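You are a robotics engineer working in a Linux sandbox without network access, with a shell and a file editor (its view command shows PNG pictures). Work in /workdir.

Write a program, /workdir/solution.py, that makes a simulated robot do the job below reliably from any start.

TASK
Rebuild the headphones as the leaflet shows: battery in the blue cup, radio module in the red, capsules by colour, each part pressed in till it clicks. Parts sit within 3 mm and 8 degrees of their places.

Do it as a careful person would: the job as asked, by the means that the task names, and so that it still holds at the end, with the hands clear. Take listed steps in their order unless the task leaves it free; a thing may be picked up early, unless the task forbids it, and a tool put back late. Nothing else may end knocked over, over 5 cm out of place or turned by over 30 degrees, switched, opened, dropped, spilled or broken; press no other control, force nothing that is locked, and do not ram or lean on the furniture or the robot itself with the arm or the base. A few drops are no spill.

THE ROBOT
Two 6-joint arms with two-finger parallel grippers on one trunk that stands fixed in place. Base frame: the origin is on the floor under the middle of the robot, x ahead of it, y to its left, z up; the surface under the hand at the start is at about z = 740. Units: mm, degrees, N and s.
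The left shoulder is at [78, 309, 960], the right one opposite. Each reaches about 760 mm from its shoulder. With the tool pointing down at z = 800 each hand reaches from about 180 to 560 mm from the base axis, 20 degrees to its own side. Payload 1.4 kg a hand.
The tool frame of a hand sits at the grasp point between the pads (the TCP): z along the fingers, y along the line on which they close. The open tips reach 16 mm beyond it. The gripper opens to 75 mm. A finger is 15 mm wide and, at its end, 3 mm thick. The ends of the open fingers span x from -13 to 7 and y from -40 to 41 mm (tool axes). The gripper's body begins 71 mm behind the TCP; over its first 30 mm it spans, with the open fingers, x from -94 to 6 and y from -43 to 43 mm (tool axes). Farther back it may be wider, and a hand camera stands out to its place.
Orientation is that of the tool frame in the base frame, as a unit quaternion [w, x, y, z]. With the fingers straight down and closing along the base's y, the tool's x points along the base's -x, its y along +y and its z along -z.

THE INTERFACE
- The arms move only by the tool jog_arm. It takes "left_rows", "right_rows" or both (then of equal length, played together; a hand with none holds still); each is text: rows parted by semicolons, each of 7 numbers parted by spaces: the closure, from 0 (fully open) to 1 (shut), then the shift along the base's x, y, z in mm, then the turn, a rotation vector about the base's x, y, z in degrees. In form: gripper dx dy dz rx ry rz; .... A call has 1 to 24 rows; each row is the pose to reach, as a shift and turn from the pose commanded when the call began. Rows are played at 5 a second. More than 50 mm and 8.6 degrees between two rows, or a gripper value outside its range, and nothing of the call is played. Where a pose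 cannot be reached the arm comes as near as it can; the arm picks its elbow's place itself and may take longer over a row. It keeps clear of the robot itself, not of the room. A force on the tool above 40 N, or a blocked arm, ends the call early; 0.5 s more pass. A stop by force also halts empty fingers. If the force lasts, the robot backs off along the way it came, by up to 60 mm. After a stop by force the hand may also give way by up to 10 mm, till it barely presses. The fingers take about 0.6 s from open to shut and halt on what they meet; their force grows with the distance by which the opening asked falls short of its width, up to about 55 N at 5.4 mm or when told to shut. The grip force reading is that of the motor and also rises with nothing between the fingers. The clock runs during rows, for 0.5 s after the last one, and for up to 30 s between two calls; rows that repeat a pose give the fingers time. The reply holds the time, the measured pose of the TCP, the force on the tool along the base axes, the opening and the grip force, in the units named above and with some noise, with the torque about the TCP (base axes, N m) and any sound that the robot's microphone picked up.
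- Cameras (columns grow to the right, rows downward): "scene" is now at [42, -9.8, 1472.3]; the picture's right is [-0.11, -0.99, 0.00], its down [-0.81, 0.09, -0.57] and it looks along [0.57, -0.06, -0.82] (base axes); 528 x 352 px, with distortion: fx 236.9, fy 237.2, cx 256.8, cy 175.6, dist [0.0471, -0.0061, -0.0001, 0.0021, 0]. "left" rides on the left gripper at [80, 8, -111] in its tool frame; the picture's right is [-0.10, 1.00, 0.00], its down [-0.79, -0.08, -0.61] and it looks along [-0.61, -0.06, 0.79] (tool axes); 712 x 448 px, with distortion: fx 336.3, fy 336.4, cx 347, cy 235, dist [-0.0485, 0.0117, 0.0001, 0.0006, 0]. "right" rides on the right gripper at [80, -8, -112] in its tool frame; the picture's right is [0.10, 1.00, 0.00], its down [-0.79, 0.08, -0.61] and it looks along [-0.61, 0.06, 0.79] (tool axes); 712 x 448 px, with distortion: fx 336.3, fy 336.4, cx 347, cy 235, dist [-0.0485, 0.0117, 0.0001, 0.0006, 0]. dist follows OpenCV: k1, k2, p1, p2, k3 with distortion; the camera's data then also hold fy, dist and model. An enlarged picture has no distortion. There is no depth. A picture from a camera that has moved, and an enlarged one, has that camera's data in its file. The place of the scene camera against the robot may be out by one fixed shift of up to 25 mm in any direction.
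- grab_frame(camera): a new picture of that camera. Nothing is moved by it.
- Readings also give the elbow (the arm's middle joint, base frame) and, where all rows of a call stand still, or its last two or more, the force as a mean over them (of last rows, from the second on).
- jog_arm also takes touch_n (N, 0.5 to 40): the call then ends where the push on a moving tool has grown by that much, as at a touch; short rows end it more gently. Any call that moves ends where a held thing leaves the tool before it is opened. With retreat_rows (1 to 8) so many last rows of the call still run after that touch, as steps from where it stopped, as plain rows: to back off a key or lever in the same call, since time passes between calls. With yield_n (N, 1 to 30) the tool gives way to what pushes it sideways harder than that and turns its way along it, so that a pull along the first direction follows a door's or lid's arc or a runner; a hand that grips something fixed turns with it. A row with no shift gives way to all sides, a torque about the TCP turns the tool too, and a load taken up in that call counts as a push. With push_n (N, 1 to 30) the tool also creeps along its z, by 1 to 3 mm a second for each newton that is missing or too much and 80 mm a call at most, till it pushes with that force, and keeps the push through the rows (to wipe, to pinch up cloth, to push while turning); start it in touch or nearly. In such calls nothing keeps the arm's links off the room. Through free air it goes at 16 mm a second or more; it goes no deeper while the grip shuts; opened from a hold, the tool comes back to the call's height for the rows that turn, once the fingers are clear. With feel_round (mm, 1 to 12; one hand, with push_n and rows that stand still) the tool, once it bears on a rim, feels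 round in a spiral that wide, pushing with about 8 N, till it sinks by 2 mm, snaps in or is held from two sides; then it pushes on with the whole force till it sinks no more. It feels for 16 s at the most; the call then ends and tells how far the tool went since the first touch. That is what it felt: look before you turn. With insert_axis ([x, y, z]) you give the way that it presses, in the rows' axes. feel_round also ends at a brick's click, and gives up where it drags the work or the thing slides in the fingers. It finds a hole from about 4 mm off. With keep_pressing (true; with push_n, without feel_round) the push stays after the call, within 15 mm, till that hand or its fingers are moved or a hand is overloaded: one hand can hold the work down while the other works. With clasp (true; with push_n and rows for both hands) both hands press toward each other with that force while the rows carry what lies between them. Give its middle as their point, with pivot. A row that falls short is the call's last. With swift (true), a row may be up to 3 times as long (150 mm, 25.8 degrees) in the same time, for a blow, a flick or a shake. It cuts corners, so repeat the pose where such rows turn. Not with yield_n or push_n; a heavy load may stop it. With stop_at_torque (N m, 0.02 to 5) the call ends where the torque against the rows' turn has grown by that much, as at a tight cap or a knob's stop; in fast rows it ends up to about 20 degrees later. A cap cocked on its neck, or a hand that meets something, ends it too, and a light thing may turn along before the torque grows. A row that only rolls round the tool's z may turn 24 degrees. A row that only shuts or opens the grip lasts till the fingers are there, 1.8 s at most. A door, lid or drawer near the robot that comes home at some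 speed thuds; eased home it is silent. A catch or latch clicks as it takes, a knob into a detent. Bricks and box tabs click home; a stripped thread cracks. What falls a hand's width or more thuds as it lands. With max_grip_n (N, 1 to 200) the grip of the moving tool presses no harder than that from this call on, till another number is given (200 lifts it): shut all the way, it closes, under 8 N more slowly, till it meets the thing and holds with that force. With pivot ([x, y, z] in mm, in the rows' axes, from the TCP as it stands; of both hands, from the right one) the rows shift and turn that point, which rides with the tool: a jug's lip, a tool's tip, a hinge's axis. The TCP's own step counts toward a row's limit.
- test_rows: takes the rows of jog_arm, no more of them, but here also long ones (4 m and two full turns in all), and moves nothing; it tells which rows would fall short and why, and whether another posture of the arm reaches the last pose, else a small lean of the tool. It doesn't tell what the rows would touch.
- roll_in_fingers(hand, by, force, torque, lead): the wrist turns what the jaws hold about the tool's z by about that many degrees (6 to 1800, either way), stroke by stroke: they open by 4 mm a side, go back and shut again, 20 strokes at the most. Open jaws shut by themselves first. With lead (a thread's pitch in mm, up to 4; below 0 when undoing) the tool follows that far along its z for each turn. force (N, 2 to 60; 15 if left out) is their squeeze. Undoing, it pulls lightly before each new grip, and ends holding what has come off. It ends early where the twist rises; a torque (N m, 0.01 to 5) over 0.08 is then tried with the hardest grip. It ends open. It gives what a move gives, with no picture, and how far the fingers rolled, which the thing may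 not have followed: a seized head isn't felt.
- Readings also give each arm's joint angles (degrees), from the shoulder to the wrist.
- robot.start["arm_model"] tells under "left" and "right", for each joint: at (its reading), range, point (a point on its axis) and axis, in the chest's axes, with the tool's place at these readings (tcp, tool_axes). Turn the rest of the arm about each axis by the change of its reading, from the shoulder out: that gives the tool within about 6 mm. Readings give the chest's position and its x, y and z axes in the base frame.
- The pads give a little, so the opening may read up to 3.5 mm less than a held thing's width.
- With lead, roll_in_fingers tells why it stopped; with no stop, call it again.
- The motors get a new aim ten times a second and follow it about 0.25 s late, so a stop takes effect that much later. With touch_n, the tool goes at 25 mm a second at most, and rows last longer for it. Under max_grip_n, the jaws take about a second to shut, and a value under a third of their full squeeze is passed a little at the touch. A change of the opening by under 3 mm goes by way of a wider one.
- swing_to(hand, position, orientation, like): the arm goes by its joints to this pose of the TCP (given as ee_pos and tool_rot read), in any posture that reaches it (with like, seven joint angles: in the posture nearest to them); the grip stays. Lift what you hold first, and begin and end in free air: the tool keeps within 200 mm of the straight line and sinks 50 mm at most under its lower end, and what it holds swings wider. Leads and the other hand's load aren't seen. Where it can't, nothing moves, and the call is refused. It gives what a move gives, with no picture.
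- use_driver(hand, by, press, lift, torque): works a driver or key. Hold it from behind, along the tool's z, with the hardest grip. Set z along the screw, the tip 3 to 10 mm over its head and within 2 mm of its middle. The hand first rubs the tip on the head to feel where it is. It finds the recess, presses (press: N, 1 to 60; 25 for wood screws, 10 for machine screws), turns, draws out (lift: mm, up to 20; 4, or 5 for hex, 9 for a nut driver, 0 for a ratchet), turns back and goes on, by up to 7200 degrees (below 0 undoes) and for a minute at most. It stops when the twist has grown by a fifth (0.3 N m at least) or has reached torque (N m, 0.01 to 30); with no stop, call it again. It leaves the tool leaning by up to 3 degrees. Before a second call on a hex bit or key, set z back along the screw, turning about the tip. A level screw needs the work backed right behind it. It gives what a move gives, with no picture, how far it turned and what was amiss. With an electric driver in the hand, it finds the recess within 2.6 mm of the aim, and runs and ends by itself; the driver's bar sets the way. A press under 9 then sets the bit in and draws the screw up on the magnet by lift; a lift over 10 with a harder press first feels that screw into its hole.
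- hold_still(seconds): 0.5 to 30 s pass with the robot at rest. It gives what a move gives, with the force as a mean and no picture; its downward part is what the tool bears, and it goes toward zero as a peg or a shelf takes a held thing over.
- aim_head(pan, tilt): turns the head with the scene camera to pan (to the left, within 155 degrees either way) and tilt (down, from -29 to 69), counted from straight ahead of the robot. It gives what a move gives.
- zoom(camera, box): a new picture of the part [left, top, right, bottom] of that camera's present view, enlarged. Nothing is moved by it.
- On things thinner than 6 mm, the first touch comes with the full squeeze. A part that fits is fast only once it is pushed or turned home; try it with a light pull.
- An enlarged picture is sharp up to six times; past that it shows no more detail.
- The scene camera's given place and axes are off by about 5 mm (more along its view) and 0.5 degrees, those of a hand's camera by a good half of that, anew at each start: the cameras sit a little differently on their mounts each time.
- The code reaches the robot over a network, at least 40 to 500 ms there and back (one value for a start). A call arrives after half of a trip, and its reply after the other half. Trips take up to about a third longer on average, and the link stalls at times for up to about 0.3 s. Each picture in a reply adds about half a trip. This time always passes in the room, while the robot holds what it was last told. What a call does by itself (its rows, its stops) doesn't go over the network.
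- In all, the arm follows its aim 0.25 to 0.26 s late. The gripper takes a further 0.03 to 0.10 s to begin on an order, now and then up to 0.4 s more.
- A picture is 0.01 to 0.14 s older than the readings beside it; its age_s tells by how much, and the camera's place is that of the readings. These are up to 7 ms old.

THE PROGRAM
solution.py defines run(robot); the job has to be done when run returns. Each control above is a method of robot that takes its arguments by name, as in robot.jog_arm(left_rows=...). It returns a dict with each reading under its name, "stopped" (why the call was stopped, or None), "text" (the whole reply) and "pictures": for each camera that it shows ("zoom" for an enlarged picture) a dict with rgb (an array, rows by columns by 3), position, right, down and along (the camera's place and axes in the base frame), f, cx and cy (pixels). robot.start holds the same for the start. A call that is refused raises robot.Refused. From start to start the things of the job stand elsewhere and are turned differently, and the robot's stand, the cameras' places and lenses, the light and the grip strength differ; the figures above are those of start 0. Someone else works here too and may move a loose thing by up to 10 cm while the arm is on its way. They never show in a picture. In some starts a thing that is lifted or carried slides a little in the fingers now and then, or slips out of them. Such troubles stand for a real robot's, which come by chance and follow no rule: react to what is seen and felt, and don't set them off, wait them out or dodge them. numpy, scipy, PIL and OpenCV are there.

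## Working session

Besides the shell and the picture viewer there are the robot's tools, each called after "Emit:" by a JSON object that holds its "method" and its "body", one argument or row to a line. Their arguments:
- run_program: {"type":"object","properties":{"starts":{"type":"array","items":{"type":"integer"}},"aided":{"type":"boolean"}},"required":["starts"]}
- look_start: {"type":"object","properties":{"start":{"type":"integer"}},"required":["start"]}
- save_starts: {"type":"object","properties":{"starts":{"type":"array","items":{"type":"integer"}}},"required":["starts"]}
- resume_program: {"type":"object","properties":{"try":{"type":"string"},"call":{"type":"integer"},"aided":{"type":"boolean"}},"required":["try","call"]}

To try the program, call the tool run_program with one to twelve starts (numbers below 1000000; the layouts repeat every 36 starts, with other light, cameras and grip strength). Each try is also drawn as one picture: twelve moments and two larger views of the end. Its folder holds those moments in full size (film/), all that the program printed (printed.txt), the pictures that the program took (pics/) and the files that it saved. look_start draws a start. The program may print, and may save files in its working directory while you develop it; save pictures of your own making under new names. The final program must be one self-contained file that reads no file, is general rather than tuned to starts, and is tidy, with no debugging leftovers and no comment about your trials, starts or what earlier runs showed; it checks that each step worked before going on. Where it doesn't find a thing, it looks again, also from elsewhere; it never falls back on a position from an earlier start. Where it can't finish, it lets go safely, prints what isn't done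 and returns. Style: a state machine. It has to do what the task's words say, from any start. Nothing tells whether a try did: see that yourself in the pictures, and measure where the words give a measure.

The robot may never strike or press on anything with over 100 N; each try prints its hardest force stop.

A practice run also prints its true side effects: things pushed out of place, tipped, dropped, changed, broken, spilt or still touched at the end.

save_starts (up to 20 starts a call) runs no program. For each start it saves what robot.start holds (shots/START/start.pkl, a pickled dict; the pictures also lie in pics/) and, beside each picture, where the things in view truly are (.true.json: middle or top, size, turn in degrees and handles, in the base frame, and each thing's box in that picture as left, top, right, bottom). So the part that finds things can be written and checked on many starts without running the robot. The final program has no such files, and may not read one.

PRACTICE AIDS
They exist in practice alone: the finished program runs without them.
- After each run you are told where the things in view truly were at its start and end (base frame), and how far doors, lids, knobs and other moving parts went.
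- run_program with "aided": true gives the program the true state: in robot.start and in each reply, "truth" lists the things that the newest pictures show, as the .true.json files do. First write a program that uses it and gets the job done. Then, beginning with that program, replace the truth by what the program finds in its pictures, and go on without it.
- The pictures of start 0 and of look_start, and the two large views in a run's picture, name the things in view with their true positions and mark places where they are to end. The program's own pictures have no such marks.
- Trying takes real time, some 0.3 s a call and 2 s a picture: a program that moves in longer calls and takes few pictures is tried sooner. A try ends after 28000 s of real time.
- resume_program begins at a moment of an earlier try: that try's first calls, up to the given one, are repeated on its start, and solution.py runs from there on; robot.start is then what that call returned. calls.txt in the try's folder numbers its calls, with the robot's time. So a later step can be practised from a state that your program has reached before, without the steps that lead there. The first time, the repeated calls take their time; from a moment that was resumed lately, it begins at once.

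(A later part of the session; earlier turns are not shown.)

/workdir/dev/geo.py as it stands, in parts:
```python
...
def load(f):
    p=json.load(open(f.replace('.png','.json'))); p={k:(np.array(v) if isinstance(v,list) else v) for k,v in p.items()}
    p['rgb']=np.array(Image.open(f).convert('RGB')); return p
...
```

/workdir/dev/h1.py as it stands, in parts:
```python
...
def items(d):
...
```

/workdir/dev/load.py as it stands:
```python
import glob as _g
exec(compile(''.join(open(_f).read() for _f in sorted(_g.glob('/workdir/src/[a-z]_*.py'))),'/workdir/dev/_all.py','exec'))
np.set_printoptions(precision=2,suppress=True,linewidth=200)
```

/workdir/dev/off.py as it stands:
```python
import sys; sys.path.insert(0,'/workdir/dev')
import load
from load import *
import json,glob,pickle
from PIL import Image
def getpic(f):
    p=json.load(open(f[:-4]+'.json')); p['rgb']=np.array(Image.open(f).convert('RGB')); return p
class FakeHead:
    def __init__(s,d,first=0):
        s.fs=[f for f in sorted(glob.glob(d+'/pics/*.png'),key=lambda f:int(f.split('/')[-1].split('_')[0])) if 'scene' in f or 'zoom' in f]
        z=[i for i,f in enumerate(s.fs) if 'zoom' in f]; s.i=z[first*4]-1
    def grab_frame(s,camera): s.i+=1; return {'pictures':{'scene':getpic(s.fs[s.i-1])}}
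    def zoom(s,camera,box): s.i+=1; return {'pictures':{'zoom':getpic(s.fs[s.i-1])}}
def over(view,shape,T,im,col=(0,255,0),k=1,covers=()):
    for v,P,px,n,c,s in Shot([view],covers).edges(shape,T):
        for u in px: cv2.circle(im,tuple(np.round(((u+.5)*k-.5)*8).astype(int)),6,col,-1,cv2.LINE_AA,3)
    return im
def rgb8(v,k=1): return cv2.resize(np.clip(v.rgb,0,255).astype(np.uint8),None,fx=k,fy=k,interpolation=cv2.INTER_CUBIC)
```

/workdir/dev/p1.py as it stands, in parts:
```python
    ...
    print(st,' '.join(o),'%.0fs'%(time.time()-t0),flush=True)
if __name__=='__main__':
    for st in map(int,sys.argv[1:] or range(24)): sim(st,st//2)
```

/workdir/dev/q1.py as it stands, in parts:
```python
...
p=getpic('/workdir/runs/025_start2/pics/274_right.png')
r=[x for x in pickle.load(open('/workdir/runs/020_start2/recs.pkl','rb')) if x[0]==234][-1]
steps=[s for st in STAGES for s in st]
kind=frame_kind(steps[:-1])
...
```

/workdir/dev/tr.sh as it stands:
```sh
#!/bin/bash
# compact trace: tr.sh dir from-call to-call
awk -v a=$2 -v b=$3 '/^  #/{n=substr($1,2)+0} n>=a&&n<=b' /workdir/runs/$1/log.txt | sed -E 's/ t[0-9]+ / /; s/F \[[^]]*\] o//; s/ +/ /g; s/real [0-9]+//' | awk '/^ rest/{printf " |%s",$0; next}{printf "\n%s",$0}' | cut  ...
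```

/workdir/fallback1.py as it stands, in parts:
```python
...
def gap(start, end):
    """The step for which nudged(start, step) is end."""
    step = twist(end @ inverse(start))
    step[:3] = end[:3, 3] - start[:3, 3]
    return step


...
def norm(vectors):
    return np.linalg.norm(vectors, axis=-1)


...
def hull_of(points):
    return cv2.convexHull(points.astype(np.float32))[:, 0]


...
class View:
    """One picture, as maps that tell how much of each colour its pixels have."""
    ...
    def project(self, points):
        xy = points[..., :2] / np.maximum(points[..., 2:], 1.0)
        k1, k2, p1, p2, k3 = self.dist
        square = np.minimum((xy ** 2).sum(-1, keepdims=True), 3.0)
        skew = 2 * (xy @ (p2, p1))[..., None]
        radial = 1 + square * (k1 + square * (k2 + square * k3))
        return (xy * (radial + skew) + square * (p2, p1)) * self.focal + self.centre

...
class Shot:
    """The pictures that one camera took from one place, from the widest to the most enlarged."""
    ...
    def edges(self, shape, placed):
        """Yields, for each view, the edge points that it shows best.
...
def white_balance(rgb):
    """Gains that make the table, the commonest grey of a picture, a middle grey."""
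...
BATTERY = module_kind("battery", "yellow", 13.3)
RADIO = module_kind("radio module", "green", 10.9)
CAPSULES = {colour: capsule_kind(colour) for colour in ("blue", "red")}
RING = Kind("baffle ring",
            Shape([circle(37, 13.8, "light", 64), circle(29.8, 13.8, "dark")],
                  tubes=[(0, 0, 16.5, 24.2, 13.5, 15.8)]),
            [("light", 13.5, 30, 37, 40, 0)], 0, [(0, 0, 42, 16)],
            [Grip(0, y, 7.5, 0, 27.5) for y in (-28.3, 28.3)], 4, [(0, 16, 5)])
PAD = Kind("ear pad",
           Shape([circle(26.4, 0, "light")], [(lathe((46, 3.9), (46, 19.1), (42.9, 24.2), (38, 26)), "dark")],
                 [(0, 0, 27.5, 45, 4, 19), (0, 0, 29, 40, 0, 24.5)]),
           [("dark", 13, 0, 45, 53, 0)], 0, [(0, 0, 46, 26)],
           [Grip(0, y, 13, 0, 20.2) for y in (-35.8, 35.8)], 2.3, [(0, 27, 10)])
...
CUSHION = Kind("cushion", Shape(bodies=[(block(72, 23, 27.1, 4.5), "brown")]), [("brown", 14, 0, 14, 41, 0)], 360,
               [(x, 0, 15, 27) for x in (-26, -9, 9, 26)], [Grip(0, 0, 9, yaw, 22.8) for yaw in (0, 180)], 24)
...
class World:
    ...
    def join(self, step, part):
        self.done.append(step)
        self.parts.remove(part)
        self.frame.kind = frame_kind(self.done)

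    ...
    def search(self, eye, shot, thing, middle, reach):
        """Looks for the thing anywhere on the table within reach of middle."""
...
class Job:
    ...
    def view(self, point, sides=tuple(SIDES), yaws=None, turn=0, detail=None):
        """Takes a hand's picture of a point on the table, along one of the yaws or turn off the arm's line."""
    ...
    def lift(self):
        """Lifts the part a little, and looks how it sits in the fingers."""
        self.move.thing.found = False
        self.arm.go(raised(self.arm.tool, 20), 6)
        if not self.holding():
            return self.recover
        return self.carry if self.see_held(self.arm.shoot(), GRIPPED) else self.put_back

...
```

```bash
cd /workdir; cat dev/brief.py | head -50; python3 - <<'E'
import re,glob,numpy as np
for d in sorted(glob.glob('runs/02[3-7]_start*')):
    try: L=open(d+'/log.txt').read().split('\n')
    except: continue
    cur=''
    for l in L:
        if l.startswith('STATE approach'): cur=' '.join(l.split()[4:10])
        if l.startswith('STATE'): st=l.split()[1]
        m=re.search(r'held (\w+) share (\S+) n (\d+) change \[(.*?)\] vs nominal \[(.*?)\]',l)
        if m:
            c=np.array(m.group(4).split(),float); v=np.array(m.group(5).split(),float)
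            if np.linalg.norm(c[:3])>3.5 or np.linalg.norm(c[3:])>4: print(d[5:],st,cur,m.group(2),c,v)
        if 'left the tool' in l: print(d[5:],st,cur,'LEFT',l[:150])
E
```

```text
import sys,re,glob
def brief(d):
    o=[]; ins=0; txt=open(d+'/log.txt').read().split('\n'); on=False
    for l in txt:
        s=l.strip()
        m=re.match(r'STATE approach real \d+ (\w)\w+ (.*) ([\d.]+) pitch (-?\d+) (\w*)(.*)',s)
        if m: o.append('\n  %s %s%s%s'%(m[2][:9],m[1],m[4],re.sub(' +',' ',m[6]))); on=True; continue
        if not on and 'Error' not in s: continue
        m=re.match(r'STATE (\w+)',s)
        if m and m[1] not in('grasp','lift','review','carry','align','plan','inspect'): o.append(m[1]+':' if m[1]=='insert' else m[1].upper()); ins=0
        if s.startswith('#'):
            n=s.split()[0]; ins+=1
            if ' n18 ' in s and o[-1].startswith(('insert','o')): o.append('o')
            h=re.search(r"heard: ([^']*)",s)
            if h: o.append(h[1])
            st=re.search(r' o [\d.]+ ([a-zA-Z][^\[]*)',s)
            if st: o.append('%s STOP(%s)'%(n,st[1][:50]))
        if s.startswith('held'):
            c=[float(x) for x in re.search(r'change \[(.*?)\]',s)[1].split()]; sh=float(s.split()[3])
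            if 'False' in s or sh<.7 or abs(c[2])>1.2 or abs(c[4])>2: o.append('%s held(%s %.2f %s)'%(n,s.split()[1][0],sh,c))
        if s.startswith('search'): o.append('%s search(%s %s)'%(n,s.split()[1][:5],'T' if 'True' in s else 'F'))
        if s.startswith(('NOTE','END','File')) or 'Error' in s: o.append(s[:140])
        if s.startswith('CLICKED'):
            c=[float(x) for x in re.search(r'\[(.*?)\]',s)[1].split()]
            if max(map(abs,c[:3]))>1.3 or max(map(abs,c[3:]))>3 or not any(c): o.append('off%s'%c)
        if 'SHORT' in s: o.append(n+'SHORT')
        if 'CLICKED False' in s: o.append('NOCLICK')
    t=' '.join(o); t=re.sub(r'\n  (\S+( \S+)? [lr]-?\d+) +insert: snap(?= *(\n|FIN|END))',r' [\1]',t)
    print(d.split('/')[-1],re.sub(' +',' ',t))
for a in sys.argv[1:]:
    for d in sorted(glob.glob(f'/workdir/runs/{a}*')): brief(d)
027_start36 lift left ear pad 20.2 pitch 0 0.86 [-3.6 -0.4 -0.9  0.6 -0.  -1.7] [-3.2 -0.4 -0.4  0.6 -0.  -1.7]
027_start36 lift right ear pad 20.2 pitch 0 0.76 [-3.6 -0.2 -0.5  0.3 -0.2 -1.8] [-2.9 -0.2 -0.2  0.3 -0.2 -1.8]
027_start37 lift right ear pad 20.2 pitch 0 0.71 [-3.6  0.4 -0.7 -0.5  0.   1.4] [-3.6  0.4 -2.4 -0.5  0.   1.4]
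027_start40 lift left ear pad 20.2 pitch 0 0.74 [-3.5 -0.4 -0.2 -0.   0.   1.2] [-3.2 -0.4 -0.8 -0.   0.   1.2]
027_start40 carry right ear pad 20.2 pitch 0 LEFT   #275 t418 r n14 [1.00 -88.8 131.2 59.1 0.4 0.2 32.5]  [407.1, -71.6, 844.1] F [0.1, -0.9, -0.4] o 0.3 stopped in row 14 (right hand): the held thing
027_start42 align right radio module 34 pitch -12 0.91 [ -6.3  -0.4   5.3   0.  -14.4  -0.1] [ -6.7  -0.2   5.7   0.  -14.4  -0. ]
027_start42 align right radio module 34 pitch -12 0.91 [  3.5   0.3  -6.4  -0.1 -13.8   0.2] [ -3.    0.1  -0.7  -0.  -28.1   0.2]
027_start46 lift right cushion 22.8 pitch 10 0.69 [ 6.5  0.6 -6.8 -0.7 12.1 -1.3] [ 6.6  0.6 -7.2 -0.7 12.1 -1.3]
027_start46 align right cushion 22.8 pitch 10 0.65 [ 6.  -0.1 -0.1  0.  12.6 -1.1] [12.7  0.6 -7.3 -0.7 24.7 -2.4]
027_start46 lift right cushion 22.8 pitch 10 0.68 [ 2.7  1.6 -1.7  0.2  8.2 -0.2] [ 3.3  1.6 -2.9  0.2  8.2 -0.2]
027_start46 align right cushion 22.8 pitch 10 0.76 [  8.4  -1.7 -10.5  -0.2  13.2  -1.1] [ 11.5  -0.1 -13.4  -0.   21.3  -1.4]
027_start46 align right cushion 22.8 pitch 10 0.80 [ 6.2 -0.3  1.9  0.3 12.5  0.1] [ 17.7  -0.3 -11.6   0.1  33.8  -1.2]
027_start46 lift right cushion 22.8 pitch 19 0.63 [ 13.1  -0.1 -10.5  -0.1  21.6  -0.3] [ 14.2  -0.1 -10.5  -0.1  21.6  -0.3]
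027_start46 align right cushion 22.8 pitch 19 0.76 [-0.2  0.6 -4.3 -0.2 -3.7 -2.3] [ 13.8   0.4 -14.9   0.1  18.   -2.6]
027_start46 lift left cushion 22.8 pitch 10 None 0.64 [ 6.3  0.9 -5.7 -0.3 11.6  1.1] [ 6.1  0.9 -5.  -0.3 11.6  1.1]
```

```bash
cd /workdir; ls runs | tr '\n' ' '; echo; grep -h "held" runs/02[0-6]_start*/log.txt | head -3; python3 - <<'E'
import re,glob,numpy as np
for d in sorted(glob.glob('runs/0[12]*_start*')):
    try: L=open(d+'/log.txt').read().split('\n')
    except: continue
    cur=''; st=''
    if d>'runs/027': continue
    for l in L:
        if l.startswith('STATE approach'): cur=' '.join(l.split()[4:10])
        if l.startswith('STATE'): st=l.split()[1]
        m=re.search(r'held (\w+) share (\S+) n (\d+) change \[(.*?)\]',l)
        if m:
            c=np.array(m.group(4).split(),float)
            if (np.linalg.norm(c[:3])>4 or np.linalg.norm(c[3:])>4) and float(m.group(2))>.5: print(d[5:],st,cur,m.group(2),c)
        if 'left the tool' in l: print(d[5:],st,cur,'LEFT',l[:100])
E
dev/tr.sh 027_start42 60 110 200 | cut -c1-200
```

```text
001_start0 004_start0 005_start0 006_start0 007_start0 008_start0 009_start0 010_start0 010_start5 010_start7 011_start0 011_start5 012_start0 012_start1 012_start10 012_start11 012_start2 012_start3 012_start4 012_start5 012_start6 012_start7 012_start8 012_start9 013_start0 014_start0 014_start1 015_start2 015_start3 015_start4 015_start5 015_start6 015_start7 016_start2 017_start3 018_start0 018_start5 019_start0 019_start5 020_start13 020_start14 020_start18 020_start19 020_start2 020_start3 020_start4 020_start8 021_start13 021_start4 021_start8 022_start8 023_start2 025_start2 026_start2 027_start36 027_start37 027_start38 027_start40 027_start42 027_start43 027_start44 027_start45 027_start46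 027_start48 027_start49 027_start55 028_start58 028_start72 028_start73 028_start74 028_start76 028_start79 029_start109 029_start113 
    held True share 1.00 n 44 change [-1.  -0.1 -0.1  0.   0.  -0.2] vs nominal [-2.9 -0.1 -2.4  0.   0.  -0.2]
    held True share 1.00 n 44 change [ 0.1  0.   0.   0.   0.  -0. ] vs nominal [-2.8 -0.1 -2.4  0.   0.1 -0.3]
    held True share 1.00 n 44 change [-0.  0. -0.  0.  0. -0.] vs nominal [-2.9 -0.1 -2.4  0.   0.1 -0.3]
013_start0 align right radio module 22 pitch 0 0.82 [-2.2  0.3  3.8 -1.2  0.3 -0.3]
014_start0 carry left ear pad 20.2 pitch 0 0.85 [-4.2 -0.4 -0.5  0.3 -0.1 -1.9]
014_start1 align left ear pad 20.2 pitch 32 0.80 [-0.7  0.4  1.9 -0.3 -6.7  1. ]
014_start1 align left ear pad 20.2 pitch 32 0.79 [ 0.9 -0.1 -0.2  0.2  7.7 -0.5]
015_start3 carry right ear pad 0 pitch 38 0.94 [-0.8  1.6  5.3 -1.3 -0.2  0.6]
015_start3 carry right ear pad 0 pitch 38 0.95 [1.  1.9 5.7 0.3 0.2 0.5]
015_start4 carry left ear pad 20.2 pitch 0 0.76 [-4.3 -0.1 -0.7 -0.4 -0.2  1.9]
020_start2 lift left ear pad 20.2 pitch 0 0.80 [-5.4  0.2 -0.7  0.5 -0.8 -2.3]
020_start3 lift left baffle ring 27.5 pitch 0 1.00 [-3.8 -1.1 -1.1 -0.7  0.3  1.5]
020_start4 lift right ear pad 20.2 pitch 0 0.88 [-4.2  0.3 -0.7 -0.5 -0.4  1.6]
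020_start8 lift right ear pad 20.2 pitch 0 0.83 [-4.5  0.4 -0.2  0.1 -0.1 -1.7]
021_start13 insert left battery 34 pitch 26 blue 0.78 [ 1.7 -0.  -3.  -0.   5.9  0.2]
021_start13 insert left battery 34 pitch 26 blue 0.79 [ 0.5  0.  -1.3  0.   5.3 -0.3]

 #60 r n1 [1.00 0.0 0.0 -2.1 0.0 0.0 0.0] [510.7, -75.4, 764.2] 21.1 ['heard: snap'] | rest [-0.2 -1. 0.5 -0.1 0.2 0.2] lag [ 1.9 -0.6 7.5]
 #61 r n3 [0.47 0.0 0.0 0.0 0.0 0.0 0.0] [510.7, -75.4, 765.1] 39.9 
 #62 r n6 [0.47 1.9 -0.8 53.4 0.2 -0.2 -0.1] [509.7, -78.0, 802.7] 39.9 
STATE inspect 
 #64 grab_frame right
 confirm battery True share 0.99 n 71 chi 0 [-1.3 -2.1 -0. -0.3 0.6 -0.1] at [517.1 -78.9 744. ] -177.3
 confirm frame True share 0.79 n 287 chi 2 [ 0.3 1.9 0.4 -0. -0. -0.1] at [579.3 -76.2 740. ] 2.7
 CLICKED True off [-1. -0.1 -0.4 -0.3 0.5 -0. ]
 TRUTH bare headphone frame [575.0, -17.0, 753.0] 3.0 0 [740.0, 766.0] [ 0. 56. 13.]
 TRUTH headphone battery [515.0, -76.0, 751.0] -177.0 0 [744.0, 757.0] [-63. 0.2 11. ]
STATE plan 
STATE approach  right frame 4 pitch 0 None [-72. -36. 0. 0. -0. -10.]
 #65 r n23 [0.71 -36.3 -11.1 8.7 -17.0 13.2 98.6] [474.8, -88.6, 818.6] 22.2 
 #67 grab_frame right
 confirm frame True share 0.79 n 266 chi 1 [ 0.1 -0. 0.1 -0.1 -0.1 -0.1] at [579.3 -76.2 740. ] 2.7
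 #68 r n3 [0.71 -1.2 3.1 -22.3 -0.3 0.3 0.6] [475.7, -86.3, 797.9] 22.2 
 #70 grab_frame right
 confirm frame True share 0.75 n 231 chi 0 [-0.3 0.3 -0. -0. -0. -0.1] at [579.3 -76.2 740. ] 2.7
STATE grasp 
 #71 r n7 [0.71 -2.3 0.9 -24.9 -0.2 0.4 0.1] [472.9, -84.0, 773.3] 22.2 
 #72 r n3 [1.00 0.0 0.0 0.0 0.0 0.0 0.0] [473.3, -84.2, 772.9] 4.1 
STATE drag 
 #73 r n15 [1.00 -70.1 -19.9 -0.4 -0.1 -0.4 -9.7] [406.2, -104.4, 772.9] 4.1 
 #74 r n3 [0.71 0.0 0.0 0.0 0.0 0.0 0.0] [405.1, -105.6, 772.6] 22.1 
 #75 r n5 [0.71 3.9 -1.3 46.6 -0.4 -0.5 0.4] [402.9, -106.3, 811.8] 22.1 
STATE review 
 #77 grab_frame right
 confirm frame True share 0.76 n 243 chi 3 [-3.2 8.8 -0.1 -0. 0.1 4.8] at [ 511.1 -105. 740. ] -1.7
STATE plan 
STATE approach  right radio module 34 pitch -12 red 
 #78 r n14 [0.31 -0.5 127.5 -7.6 -10.6 -4.4 41.0] [405.4, 23.2, 811.5] 52.0 
 #80 grab_frame right
 confirm radio module True share 0.93 n 67 chi 0 [-0. 0.6 0.2 0.1 -0. -0. ] at [409.8 18.2 740. ] 44.6
 #81 r n3 [0.31 -1.3 -1.0 -22.9 -0.3 0.4 0.0] [402.8, 21.4, 788.1] 52.0 
 #83 grab_frame right
 confirm radio module True share 0.97 n 70 chi 1 [-0.1 0.7 0.1 0. 0. 0. ] at [409.8 18.1 740. ] 44.6
STATE grasp 
 #84 r n6 [0.31 0.4 0.7 -21.9 0.4 0.0 -0.2] [404.1, 21.9, 766.5] 52.0 
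 #85 r n3 [1.00 0.0 0.0 0.0 0.0 0.0 0.0] [404.4, 22.0, 765.9] 33.0 
STATE lift 
 #86 r n4 [1.00 -0.0 -1.1 19.3 -0.5 -0.2 0.4] [402.5, 19.1, 777.2] 33.0 
 #88 grab_frame right
 held True share 1.00 n 44 change [-0.2 0.2 -0. 0. 0. 0.1] vs nominal [-0.4 0.2 0.4 0. 0. 0.1]
STATE carry 
 #89 r n24 [1.00 49.9 -110.1 23.1 -0.8 -0.2 -151.0] [451.0, -90.4, 801.6] 33.0 
 #90 r n15 [1.00 118.1 -16.9 -0.3 0.0 0.3 -75.5] [571.6, -105.3, 808.7] 33.0 
STATE align 
 #92 grab_frame right
 held True share 0.95 n 42 change [-0. -0. -0. -0. -0. 0.] vs nominal [-0.4 0.2 0.4 0. 0. 0.1]
 confirm frame True share 0.81 n 253 chi 0 [ 0. -0. -0. 0.1 -0. -0. ] at [ 511.1 -105.2 740. ] -1.7
 #93 r n8 [1.00 1.5 -1.2 -29.0 -0.3 1.0 -0.6] [573.7, -106.3, 780.9] 33.0 
STATE align 
 #95 grab_frame right
 held True share 0.91 n 40 change [ -6.3 -0.4 5.3 0. -14.4 -0.1] vs nominal [ -6.7 -0.2 5.7 0. -14.4 -0. ]
 confirm frame True share 0.83 n 225 chi 1 [ 0.1 -0.2 -0.3 0.2 -0. 0. ] at [ 511.2 -105.2 740. ] -1.7
STATE carry 
 #96 r n9 [1.00 0.8 -3.0 35.4 14.4 -0.4 -0.2] [572.5, -110.3, 806.5] 33.0 
STATE align 
 #98 grab_frame right
 held True share 0.77 n 33 change [ 0.3 -0. 0.1 -0. 0.1 0.1] vs nominal [ -6.3 -0.3 5.7 0. -14.3 0. ]
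 confirm frame True share 0.86 n 274 chi 0 [ 0.3 0. 0.1 0.1 -0. -0.1] at [ 511.2 -105.2 740. ] -1.7
 #99 r n6 [1.00 1.5 0.5 -20.3 0.7 -1.1 0.1] [575.5, -109.4, 793.3] 33.0 
 #100 r n2 [1.00 -1.0 -0.2 -5.0 -0.3 0.5 0.1] [575.6, -109.5, 789.3] 33.0 
 #101 r n1 [1.00 -1.1 -0.1 -2.2 -0.2 0.2 0.0] [574.9, -108.5, 787.5] 33.0 
STATE align 
 #103 grab_frame right
 held True share 0.91 n 39 change [-0.2 -0. -0. 0. -0. -0. ] vs nominal [ -6.5 -0.3 5.7 0. -14.3 0. ]
 confirm frame True share 0.88 n 248 chi 1 [-0.3 0.1 -0.3 0.2 0. -0. ] at [ 511.2 -105.2 740. ] -1.7
STATE insert 
 #104 r n2 [1.00 0.0 0.0 -2.8 0.0 0.0 0.0] [573.0, -108.8, 783.8] 33.0  | rest [ 0.5 0. -8. -0.1 0.1 -0. ] lag [1.1 1.3 7.7]
 #105 r n2 [1.00 0.0 0.0 -2.6 0.0 0.0 0.0] [572.8, -109.4, 782.1] 33.0  | rest [ 1. 0.1 -6.2 -0.1 -0. 0. ] lag [0.9 0.7 8.5]
 #106 r n2 [1.00 0.0 0.0 -2.8 0.0 0.0 0.0] [573.2, -108.9, 779.4] 33.0  | rest [ 0.5 -0.1 -3.5 -0.1 -0. -0. ] lag [1.3 1.2 8.7]
 #107 r n2 [1.00 0.0 0.0 -2.9 0.0 0.0 0.0] [574.3, -109.5, 778.1] 33.0  | rest [-0.4 -0. -2.3 -0.2 0.3 0. ] lag [ 2.4 0.6 10.3]
 #108 r n1 [1.00 -0.4 -0.0 0.0 0.0 0.0 0.0] [574.3, -109.5, 778.2] 33.0  | rest [-0.4 -0. -2.4 -0.2 0.3 0. ] lag [ 2.8 0.6 10.4]
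 #109 r n18 [1.00 0.0 0.0 0.0 0.0 0.0 0.0] [574.6, -109.4, 775.5] 33.0  | rest [-0.7 -0.1 0.4 -0.2 0.3 0. ] lag [3.1 0.7 7.7]
 #110 r n2 [1.00 0.0 0.0 -2.6 0.0 0.0 0.0] [573.9, -109.7, 773.5] 33.0  | rest [ 0. 0.2 2.3 -0.1 0. 0. ] lag [2.4 0.4 8.2]
```

```bash
cd /workdir; ls runs/027_start42/ov | sed -n 20,40p | tr '\n' ' '; dev/tr.sh 027_start42 111 135 200 | cut -c1-170; python3 - <<'E'
import cv2,numpy as np
ims=[]
for n in (92,95,98,103):
    im=cv2.imread('/workdir/runs/027_start42/ov/%04d.jpg'%n)
    ims.append(cv2.resize(im[150:330,250:450],None,fx=3,fy=3,interpolation=cv2.INTER_CUBIC))
cv2.imwrite('/workdir/a.png',np.vstack([np.hstack(ims[:2]),np.hstack(ims[2:])]))
E
```

```text
0095.jpg 0098.jpg 0103.jpg 0121.jpg 0124.jpg 0127.jpg 0133.jpg 0139.jpg 0145.jpg 0148.jpg 0151.jpg 0154.jpg 0160.jpg 0163.jpg 0166.jpg 0169.jpg 0172.jpg 0184.jpg 0188.jpg 0191.jpg 0196.jpg 
 #111 r n2 [1.00 0.0 0.0 -2.7 0.0 0.0 0.0] [573.9, -109.5, 772.4] 33.0  | rest [-0. 0. 3.5 -0.1 0.1 -0. ] lag [2.4 0.6 9.8]
 #112 r n2 [1.00 0.0 0.0 -3.3 0.0 0.0 0.0] [574.0, -109.8, 771.9] 33.0  | rest [-0.1 0.2 4. -0.1 0.1 -0. ] lag [ 2.5 0.3 12.6]
 #113 r n2 [1.00 0.0 0.0 -4.2 0.0 0.0 0.0] [574.1, -109.6, 771.6] 33.0  | rest [-0.2 0. 4.3 -0.3 0.1 -0.1] lag [ 2.6 0.5 16.5]
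 #114 r n3 [1.00 0.0 0.0 -5.5 0.0 0.0 0.0] [574.7, -108.4, 771.6] 33.0  | rest [-1. -0.5 4.3 -0.4 0.2 -0.1] lag [ 3.2 1.7 22.1]
 #115 r n3 [1.00 0.0 0.0 -7.4 0.0 0.0 0.0] [575.2, -107.1, 771.3] 33.0  | rest [-1.2 -2.5 4.7 -1.6 0.2 -0.1] lag [ 3.7 3. 29.1]
 #116 r n4 [1.00 0.0 0.0 -9.7 0.0 0.0 0.0] [578.1, -104.2, 771.4] 33.0  | rest [-4.1 -5.5 4.6 -2.9 0.7 -0.2] lag [ 6.6 5.9 38.9]
 #117 r n6 [1.00 0.0 0.0 -13.0 0.0 0.0 0.0] [581.5, -102.3, 772.0] 33.0  | rest [-7.5 -7.5 4. -4.6 1.1 -0.2] lag [10. 7.8 52.5]
 #118 r n7 [1.00 10.0 7.8 52.5 5.3 -1.7 0.1] [581.2, -101.9, 775.5] 33.0 
 #119 r n5 [1.00 -7.6 -7.3 17.0 -4.6 1.1 -0.2] [575.3, -110.5, 790.4] 33.0 
STATE align 
 #121 grab_frame right
 held True share 0.91 n 39 change [-0. 0. -0. 0. -0. -0.] vs nominal [ -6.5 -0.3 5.7 0. -14.3 -0. ]
 confirm frame True share 0.90 n 268 chi 23 [6.6 7.1 0.1 0.2 0. 1.5] at [518. -99.1 740. ] -0.2
 #122 r n2 [1.00 5.9 10.7 0.0 -0.9 0.2 1.8] [582.7, -100.1, 797.9] 33.0 
STATE align 
 #124 grab_frame right
 held True share 0.91 n 40 change [ 3.5 0.3 -6.4 -0.1 -13.8 0.2] vs nominal [ -3. 0.1 -0.7 -0. -28.1 0.2]
 confirm frame True share 0.88 n 264 chi 2 [ 0.3 -0.7 -0.2 0.1 0.1 0.1] at [518.1 -99.3 740. ] -0.2
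STATE carry 
 #125 r n9 [1.00 0.3 -6.9 16.8 14.6 -0.2 -0.0] [583.2, -105.6, 813.8] 33.0 
STATE align 
 #127 grab_frame right
 held True share 0.86 n 38 change [ 0. -0. -0. -0. -0. 0.] vs nominal [ -3. 0.1 -0.7 -0. -28.1 0.2]
 confirm frame True share 0.84 n 273 chi 2 [ 0.7 -0.8 -0.2 0.1 -0.1 -0.1] at [518.3 -99.6 740. ] -0.2
 #128 r n10 [1.00 -1.7 -3.2 -36.6 -0.1 0.6 0.1] [584.4, -107.1, 787.5] 33.0 
 #129 r n2 [1.00 -2.3 -0.8 -7.4 -0.3 0.7 0.0] [584.2, -107.3, 787.3] 33.0 
 #130 r n2 [1.00 -2.1 -0.7 -7.3 -0.5 0.7 -0.0] [583.7, -107.3, 786.8] 33.0 
 #131 r n2 [1.00 -1.8 -0.6 -6.9 -0.5 0.6 -0.1] [583.8, -106.9, 786.8] 33.0 
STATE align 
 #133 grab_frame right
 held True share 0.91 n 40 change [-0. 0. -0. 0. -0. -0.] vs nominal [ -3. 0.1 -0.7 -0. -28.1 0.2]
 confirm frame True share 0.89 n 257 chi 15 [-0.3 -0.9 -1.5 -0.2 0.1 0. ] at [518.2 -99.4 740. ] -0.2
 #134 r n4 [1.00 -3.0 -1.6 -11.5 -0.9 0.9 -0.3] [584.3, -107.0, 785.8] 33.0 
 #135 r n2 [1.00 -2.4 -1.0 -7.1 -0.6 0.6 0.0] [584.3, -106.8, 785.6] 33.0 
```

View /workdir/a.png

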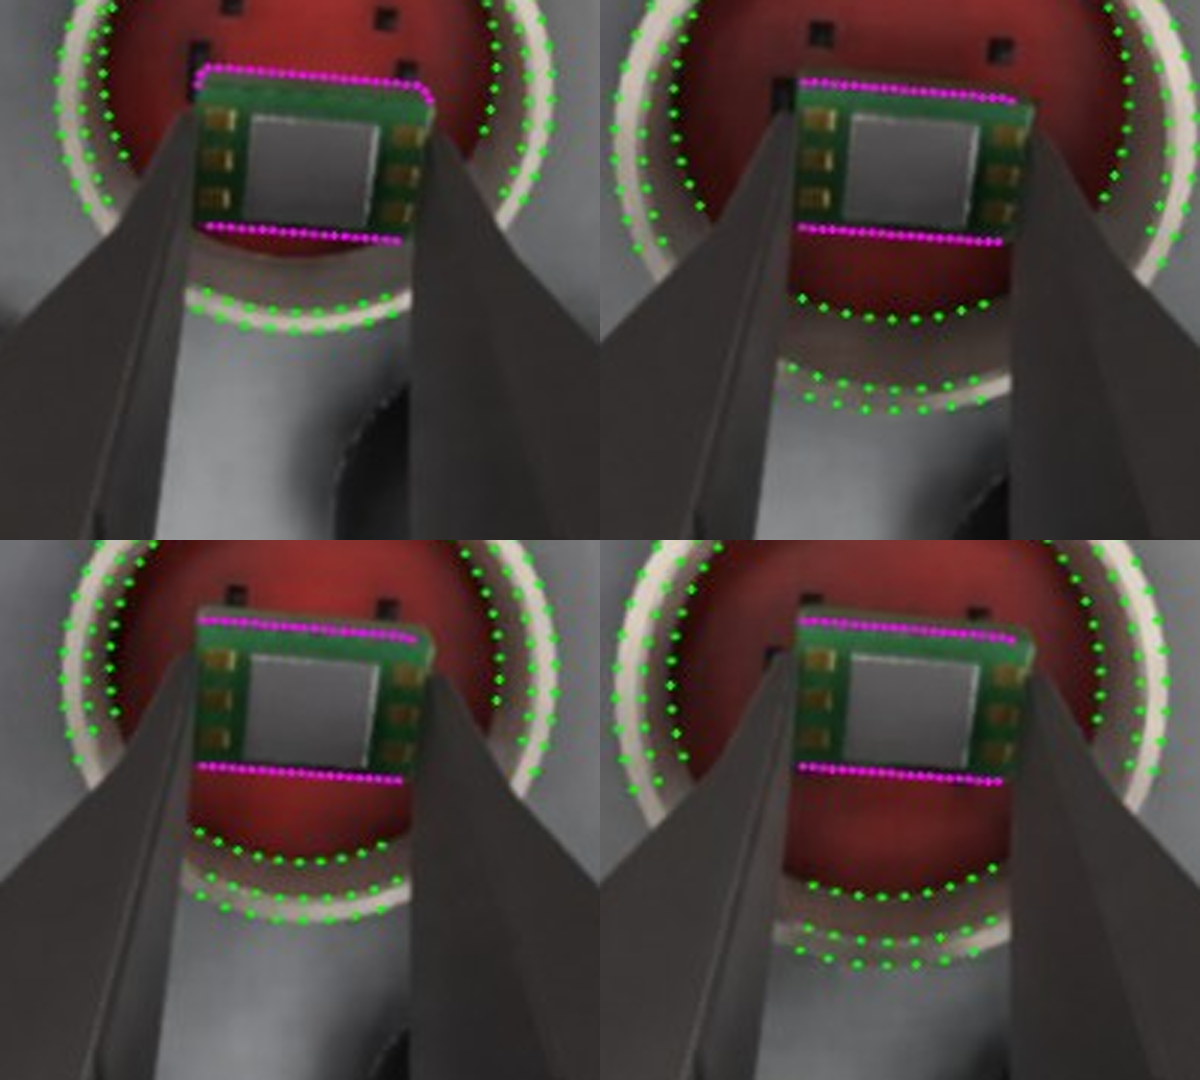

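```bash
cd /workdir/dev; cat q1.py | head -30; ls ../runs/027_start42/pics | head -20 | tr '\n' ' '; cat > h2.py <<'E'
from off import *
import os,re
def field_of(view):
    root=np.sqrt(view.rgb+10)
    f=((cv2.Sobel(root,-1,1,0)+1j*cv2.Sobel(root,-1,0,1))**2).sum(-1)
    f/=abs(f)+CC
    return np.dstack([f.real,f.imag]).astype(np.float32)
CC=float(os.environ.get('CC',6))
def pic(d,n):
    fs=glob.glob(d+'/pics/%03d_*.png'%n); p=getpic(fs[0]); return View(p,white_balance(p['rgb']))
K={k.name:k for k in [BATTERY,RADIO,RING,PAD,CUSHION,*CAPSULES.values()]}
def mask_of(view,kind,placed,covers):
    m=np.zeros(view.rgb.shape[:2],np.uint8)
    pts=np.vstack([px for v,P,px,*_ in Shot([view]).edges(kind.shape,placed)])
    cv2.fillConvexPoly(m,np.int32(hull_of(pts).round()),1); m=cv2.dilate(m,np.ones((5,5)))
    c=np.zeros_like(m)
    for b in covers: cv2.fillConvexPoly(c,np.int32(hull_of(view.project(b)).round()),1)
    return m*(1-cv2.dilate(c,np.ones((9,9))))
if __name__=='__main__':
  for d in sorted(sum((glob.glob('/workdir/runs/'+a+'*') for a in sys.argv[1:]),[])):
    recs=[r for r in pickle.load(open(d+'/recs.pkl','rb')) if r[1].startswith('held')]
    txt=open(d+'/log.txt').read(); lifts={int(m) for m in re.findall(r'STATE lift.*\n(?:  #.*\n)*?  #(\d+) grab',txt)}
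    out=[]
    for n,name,P,cov,share in recs:
        v=pic(d,n); f=field_of(v)
        if n in lifts or not out:
            m=mask_of(v,K[name[5:]],P,cov); T=f*m[...,None]; P0=P; out.append('\n  '+name[5:12]+' %.2f:'%share); continue
        R=25; S=cv2.matchTemplate(cv2.copyMakeBorder(f,R,R,R,R,0),T,cv2.TM_CCORR)/(T**2).sum()
        z=S[R-1:R+2,R-1:R+2].max(); j,i=np.unravel_index(S.argmax(),S.shape)
        far=S.copy(); far[R-2:R+3,R-2:R+3]=0
        out.append('[%d %.2f/%.2f%s]'%(n,z,far.max(),' (%d,%d) d%s'%(i-R,j-R,gap(P0,P)[:3].round(1)) if (i-R,j-R)!=(0,0) else ''))
    print(d[-11:],' '.join(out))
E
python3 h2.py 027_start42 027_start36 027_start38 027_start44 2>&1 | cut -c1-330
```

```text
from off import *
p=getpic('/workdir/runs/025_start2/pics/274_right.png')
r=[x for x in pickle.load(open('/workdir/runs/020_start2/recs.pkl','rb')) if x[0]==234][-1]
steps=[s for st in STAGES for s in st]
kind=frame_kind(steps[:-1])
v=View(p,white_balance(p['rgb'])); shot=Shot([v],r[3])
ims=[]
for reach,sp in ((15,[8,8,3,1,1,2]),(24,[10,10,6,2,2,3])):
    spread=np.diag(np.square(sp,dtype=float))
    rng=np.random.default_rng(0)
    starts=[r[2]]+[r[2]@pose(s[:3],s[3:]) for s in rng.multivariate_normal(np.zeros(6),spread,12)*(0,0,1,1,1,1)]
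    f=shot.best_fit(kind.shape,starts,reach,r[2],spread)
    print(f.share,f.count,twist(inverse(r[2])@f.pose))
    ims.append(over(v,kind.shape,f.pose,rgb8(v),covers=r[3]))
Image.fromarray(np.hstack(ims)).save('/workdir/a.png')
000_left.json 000_left.png 000_right.json 000_right.png 000_scene.json 000_scene.png 005_scene.json 005_scene.png 006_zoom.json 006_zoom.png 007_zoom.json 007_zoom.png 008_zoom.json 008_zoom.png 009_zoom.json 009_zoom.png 014_left.json 014_left.png 018_left.json 018_left.png Traceback (most recent call last):
  File "/workdir/dev/h2.py", line 25, in <module>
    v=pic(d,n); f=field_of(v)
  File "/workdir/dev/h2.py", line 10, in pic
    fs=glob.glob(d+'/pics/%03d_*.png'%n); p=getpic(fs[0]); return View(p,white_balance(p['rgb']))
                                                   ~~^^^
IndexError: list index out of range
```

```bash
cd /workdir; ls runs/027_start42/pics/*.png | xargs -n1 basename | tr '\n' ' ' | cut -c1-900; echo; grep -n "grab_frame" runs/027_start42/log.txt | head -14 | awk '{print $2,$4}' | tr '\n' ' '
```

```text
000_left.png 000_right.png 000_scene.png 005_scene.png 006_zoom.png 007_zoom.png 008_zoom.png 009_zoom.png 014_left.png 018_left.png 023_left.png 031_right.png 035_right.png 039_right.png 043_right.png 046_right.png 052_right.png 056_right.png 063_right.png 078_right.png 082_right.png 085_right.png 094_right.png 098_right.png 101_right.png 107_right.png 112_right.png 115_right.png 119_right.png 124_right.png 145_right.png 148_right.png 151_right.png 158_right.png 164_right.png 171_right.png 174_right.png 177_right.png 180_right.png 187_right.png 190_right.png 193_right.png 196_right.png 200_right.png 203_right.png 213_right.png 218_right.png 221_right.png 226_right.png 230_right.png 237_right.png 241_scene.png 242_zoom.png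 243_zoom.png 244_zoom.png 245_zoom.png 249_right.png 253_right.png 258_right.png 261_right.png 266_right.png 277_right.png 284_left.png 287_left.png 293_left.png 297_l

#4 scene #12 left #15 left #19 left #25 right #28 right #31 right #34 right #37 right #42 right #45 right #51 right #64 right #67 right 
```

```bash
cd /workdir/dev; cat >> off.py <<'E'
import re,functools
@functools.lru_cache(None)
def picmap(d):
    ns=[int(m) for m in re.findall(r'#(\d+) grab_frame (?:left|right)',open(d+'/log.txt').read())]
    fs=sorted([f for f in glob.glob(d+'/pics/*.png') if re.search('left|right',f.split('/')[-1]) and not f.split('/')[-1].startswith('000')],key=lambda f:int(f.split('/')[-1].split('_')[0]))
    return dict(zip(ns,fs))
def pic(d,n):
    p=getpic(picmap(d)[n]); return View(p,white_balance(p['rgb']))
E
python3 - <<'E'
s=open('h2.py').read()
a=s.index('def pic'); b=s.index('K={')
open('h2.py','w').write(s[:a]+s[b:])
E
python3 h2.py 027_start42 027_start36 027_start38 027_start44 2>&1 | cut -c1-330
```

```text
027_start36 
  battery 1.00: [48 0.94/0.47] [51 0.96/0.47] 
  radio m 0.81: [79 0.79/0.40] [84 0.77/0.38] 
  baffle  1.00: [110 0.89/0.57] [113 0.90/0.58] 
  baffle  1.00: [143 0.94/0.59] [146 0.94/0.59] 
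  blue ca 1.00: [173 0.56/0.43] [179 0.55/0.42] 
  red cap 0.99: [211 0.73/0.56] [214 0.75/0.57] 
  ear pad 0.86: [245 0.83/0.77 (0,-1) d[-0.1 -0.3 -0.2]] [249 0.81/0.77 (0,-1) d[-0.1 -0.5 -0.3]] 
  ear pad 0.76: [274 0.85/0.71] [278 0.85/0.72] 
  cushion 0.95: [326 0.80/0.67] [330 0.77/0.63] [334 0.76/0.63]
027_start38 
  battery 1.00: [44 0.98/0.51] [47 0.96/0.48] 
  radio m 0.83: [73 0.91/0.54] [76 0.79/0.50] 
  baffle  1.00: [104 0.95/0.60] [107 0.95/0.61] 
  baffle  1.00: [135 0.91/0.67] [141 0.92/0.67] 
  blue ca 0.97: [168 0.78/0.67] [173 0.77/0.67] 
  red cap 0.81: [204 0.75/0.65] [208 0.74/0.63] 
  ear pad 0.94: [237 0.89/0.72] [241 0.88/0.71] 
  ear pad 0.74: [266 0.77/0.65] [270 0.75/0.66 (-1,0) d[-1.7 -1.1  6.2]] 
  cushion 0.84: [303 0.79/0.66] [306 0.76/0.67] [309 0.77/0.66] [312 0.75/0.66] [339 0.72/0.65 (0,1) d[ 0.3 -0.8  2.9]] [344 0.73/0.67 (0,1) d[ 0.3 -0.8  2.9]] 
  cushion 0.93: [391 0.79/0.67] [397 0.69/0.60]
027_start42 
  battery 1.00: [45 0.86/0.45] [51 0.88/0.52] 
  radio m 1.00: [92 0.77/0.55] [95 0.79/0.56] [98 0.79/0.58] [103 0.78/0.57] [121 0.80/0.59] [124 0.80/0.58] [127 0.83/0.59] [133 0.84/0.60] [139 0.85/0.60] [145 0.85/0.60] [148 0.85/0.60] [151 0.85/0.60] [154 0.84/0.60] [160 0.85/0.60] [163 0.85/0.61] [166 0.85/0.61] [169 0.85/0.61] [172 0.84/0.60] 
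  radio m 0.81: [199 0.80/0.47] 
  radio m 0.85: [228 0.73/0.42] [232 0.76/0.46] 
  baffle  1.00: [261 0.94/0.58] [264 0.94/0.58] 
  baffle  1.00: [294 0.90/0.57] [298 0.88/0.55] 
  blue ca 0.98: [325 0.52/0.46] [328 0.52/0.46 (-1,0) d[ 0.  -0.1 -0.1]] 
  red cap 0.88: [359 0.69/0.54] [363 0.69/0.54] 
  ear pad 0.69: [391 0.70/0.62 (1,-1) d[-0.6 -0.3  1.4]] [396 0.69/0.61 (1,-1) d[-0.5 -0.5  1.3]] 
  ear pad 0.99: [423 0.65/0.54] [428 0.68/0.58]
027_start44 
  battery 1.00: [51 0.79/0.44] [54 0.81/0.45] 
  radio m 0.72: [83 0.63/0.40] [87 0.64/0.39] 
  baffle  1.00: [118 0.94/0.65] [122 0.96/0.66] 
  baffle  1.00: [148 0.84/0.57] [151 0.83/0.56] 
  blue ca 0.99: [176 0.66/0.55] [180 0.65/0.55] 
  red cap 0.98: [211 0.59/0.51] [217 0.59/0.53] [220 0.60/0.52] 
  ear pad 0.82: [250 0.80/0.73] [254 0.79/0.70] 
  ear pad 0.77: [294 0.88/0.73] [297 0.87/0.75] 
  cushion 0.95: [344 0.92/0.68] [348 0.89/0.65]
```

```bash
cd /workdir/dev; python3 h2.py 027_start37 027_start40 027_start43 027_start45 027_start46 027_start48 027_start49 027_start55 028_start7 020_ 021_ 2>&1 | grep -E "start|\(" | cut -c1-400; python3 h2.py 013 015 014 2>&1 | tail -30 | grep -E "start|\(|Err" | cut -c1-300
```

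```text
Traceback (most recent call last):
Traceback (most recent call last):
FileNotFoundError: [Errno 2] No such file or directory: '/workdir/runs/013_start0/recs.pkl'
```

```bash
cd /workdir/dev; sed -i "s|^    recs=\[r for|    if not os.path.exists(d+'/recs.pkl'): continue\n    recs=[r for|; s|^        v=pic(d,n); f=field_of(v)|        if n not in picmap(d): continue\n        v=pic(d,n); f=field_of(v)|" h2.py; python3 h2.py 027_start37 027_start40 027_start43 027_start45 027_start46 027_start48 027_start49 027_start55 020_ 021_ 015 014 2>&1 | grep -E "start|\(" | cut -c1-300
```

```text
/015_start2 
/015_start3 
/015_start4 
/015_start5 
/015_start6 
/015_start7 
020_start13 
020_start14 
020_start18 
020_start19 
/020_start2 
/020_start3 
/020_start4 
/020_start8 
021_start13 
/021_start4 
/021_start8 
027_start37 
027_start40 
027_start43 
  blue ca 0.99: [170 0.51/0.43 (-1,0) d[-0.1 -0.1 -0. ]] [173 0.50/0.43 (-1,0) d[-0.1 -0.1 -0.1]] [176 0.51/0.43 (-1,0) d[-0.1 -0.2 -0.2]] 
027_start45 
027_start46 
  ear pad 0.77: [293 0.75/0.63] [297 0.74/0.67 (-1,-1) d[-0.3 -0.3 -0.1]] 
  cushion 0.68: [431 0.75/0.58] [435 0.75/0.57] [458 0.36/0.39 (0,3) d[ -0.8  -0.1 -13.4]] [461 0.39/0.42 (0,3) d[ -0.9   0.3 -15.1]] [467 0.44/0.45 (0,3) d[ -0.5  -6.1 -15.7]] [470 0.47/0.51 (0,4) d[ -0.2  -3.2 -14.6]] [474 0.39/0.44 (0,4) d[ -0.5  -6.1 -15.7]] 
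027_start48 
027_start49 
  baffle  1.00: [112 0.81/0.69 (0,1) d[0.1 0.1 0. ]] [115 0.80/0.67] 
  baffle  0.95: [145 0.88/0.76 (0,-1) d[ 0.  -0.4 -0.2]] [148 0.85/0.74 (0,-1) d[ 0.  -0.7 -0.3]] [152 0.82/0.77 (0,-2) d[ 0.1 -1.  -0.4]] 
  ear pad 0.91: [260 0.73/0.68 (0,-1) d[-0.6 -0.6 -1.5]] [265 0.61/0.68 (-1,-4) d[-1.  -4.4 -0.5]] 
  ear pad 0.96: [292 0.84/0.74 (0,-1) d[ 0.1 -0.3 -0.1]] [296 0.86/0.77 (0,-1) d[ 0.1 -0.3 -0.1]] 
027_start55 
  blue ca 1.00: [168 0.73/0.68 (0,1) d[0.1 1.1 0.6]] 
  ear pad 0.92: [261 0.80/0.67 (0,-1) d[-0.1 -0.3 -0.2]] [267 0.79/0.67 (0,-1) d[-0.2 -0.4 -0.2]] 
```

```bash
cd /workdir; python3 - <<'E'
import re,glob,numpy as np,collections
R=collections.defaultdict(list)
for d in sorted(glob.glob('runs/027_start*')+glob.glob('runs/028_start*')):
    L=open(d+'/log.txt').read().split('\n'); st=''; seq=[]; prev=''
    for l in L:
        if l.startswith('STATE approach'): cur=l.split(' pitch')[0].split(' ',5)[5].rsplit(' ',1)[0]; p=l.split('pitch ')[1].split()[0]
        if l.startswith('STATE'):
            if st=='insert' and seq: R[cur.split()[-1]].append((d[-2:],p,seq))
            st=l.split()[1]; seq=[]
        m=re.search(r'rest \[(.*?)\] lag \[(.*?)\]',l)
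        if m and st=='insert':
            r=np.array(m[1].split(),float); g=np.array(m[2].split(),float)
            seq.append(('o' if ' n18 ' in prev else '')+'%.0f/%.0f'%(r[2],g[2])+('!' if 'snap' in prev else ''))
        prev=l
for k,v in R.items():
    print(k,' '.join(s[-1] for d,p,s in v if s[-1][-1]=='!' and not any('o' in x for x in s)))
    for d,p,s in v:
        if s[-1][-1]!='!' or any('o' in x for x in s): print('    ',d,p,' '.join(s))
E
```

```text
battery 0/4! 1/12! -1/5! -0/10! 0/8! 0/2! -0/6! -0/6! -0/7! -0/3! -1/5! 0/9! -0/11! 0/8! 0/12! -1/2!
module 0/8! -0/10! 1/5! 0/6! 0/4! 0/6! 1/5! -0/7! 1/8! -0/10! 1/6! 0/2! 0/10! 0/5! -1/4! 0/6!
     42 -12 -8/8 -6/8 -4/9 -2/10 -2/10 o0/8 2/8 4/10 4/13 4/16 4/22 5/29 5/39 4/52
     45 10 -7/-0 -6/0 -6/2 -4/2 -4/4 -4/6 -4/8 -4/10 -4/13 -4/14 o-4/13 -4/13 o-4/13 -4/13 o-4/13 -3/13 o-3/13 -3/17 -3/22 -3/29 -2/38 -2/50
ring 2/11! 1/4! 1/14! 1/5! 1/6! 0/6! 1/8! 0/7! 1/11! 0/9! 1/8! 1/16! 1/2! 0/1! 0/5! 1/8! 1/4! 1/9! 0/7! 1/11! -0/12! 0/4! 1/6! 1/10! 1/11! -0/5! 2/8! 1/4! 2/7! 1/17!
capsule 1/6! -0/5! 0/6! -1/5! -0/11! 0/4! -0/7! -0/3! 0/6! -0/5! 0/3! -0/6! 0/5! -1/-1! -0/9! -0/5! -1/6! 0/6! -0/2! 0/10! -0/10! -1/6! -0/5! -0/5! -1/6! -1/6! -0/7!
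     55 26 -13/2 -13/4 -14/6 -12/6 -10/6 -8/7 -8/10 -8/13 -8/13 o-8/12 -8/12 o-7/12 -7/12 o-2/7 -2/9 -2/12 -1/11 o-1/11!
pad 0/7! 1/10! 0/5! -0/8! 1/6! 1/10! 1/9! -0/10! 1/13! 0/4! 1/10! 1/6! 1/11! 1/8! 2/10! -0/4! 0/4! -2/2! 0/9! 0/11! 1/22! 1/8!
     37 32 -8/11 -6/10 o-5/8 -3/9 -2/11 -2/11 o-1/10 -1/10 o0/9!
     46 32 -5/10 -2/10 -1/9 o-0/8 0/11 1/13!
     55 32 -5/9 -1/8 -1/11 -1/11 o0/10!
cushion -0/9! -0/9! 1/8! -1/10! 1/7! -1/4! -0/7!
     38 26 -28/3 -27/4 -24/3 -22/3 -22/5 -21/6 -21/8 -20/10 -20/13 -20/13 o-20/13 -20/13 o-18/10 -18/10 o-18/10 -17/13 -18/14 o-18/13 -17/17 -17/23 -17/30 -16/40 -15/52
     38 26 -29/-1 -27/-1 -26/-0 -23/-1 -23/1 -22/2 -21/3 -20/4 -20/6 -20/8 -19/10 -20/11 o-20/11 -20/11 o-20/11 -20/11 o-20/11 -21/11 o-20/11 -20/15 -20/19 -19/25 -19/32 -18/42
     38 32 -29/7 -27/8 -25/8 -22/8 -20/8 -19/10 -19/11 o-19/10 -19/11 o-19/11 -20/11 o-13/5 -13/7 -13/9 -12/10 -8/10 -4/9 -2/10 -0/8 o0/8!
     44 10 -28/4 -27/4 -26/6 -25/6 -22/6 -21/6 -18/5 -17/6 -15/6 -13/6 -10/6 -9/6 -6/6 -5/6 -2/6 -1/7 -1/9 -1/11 -1/11 o-0/11!
     46 10 -29/4 -28/5 -26/5 -26/7 -26/10 -25/12 -26/12 o-26/13 -26/12 o-26/13 -26/13 o-26/13 -27/14 o-26/13 -25/17 -26/22 -25/29 -23/37 -20/46
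     46 10 -32/7 -31/9 -32/12 -32/12 o-32/13 -32/13 o-32/12 -32/12 o-32/13 -32/13 o-32/13 -32/16 -32/22 -32/29 -32/39 -32/51
     46 19 -32/4 -32/5 -32/7 -32/10 -33/13 -32/13 o-33/14 -33/14 o-33/14 -33/14 o-33/14 -33/14 o-33/13 -32/17 -32/23 -33/31 -32/41
```

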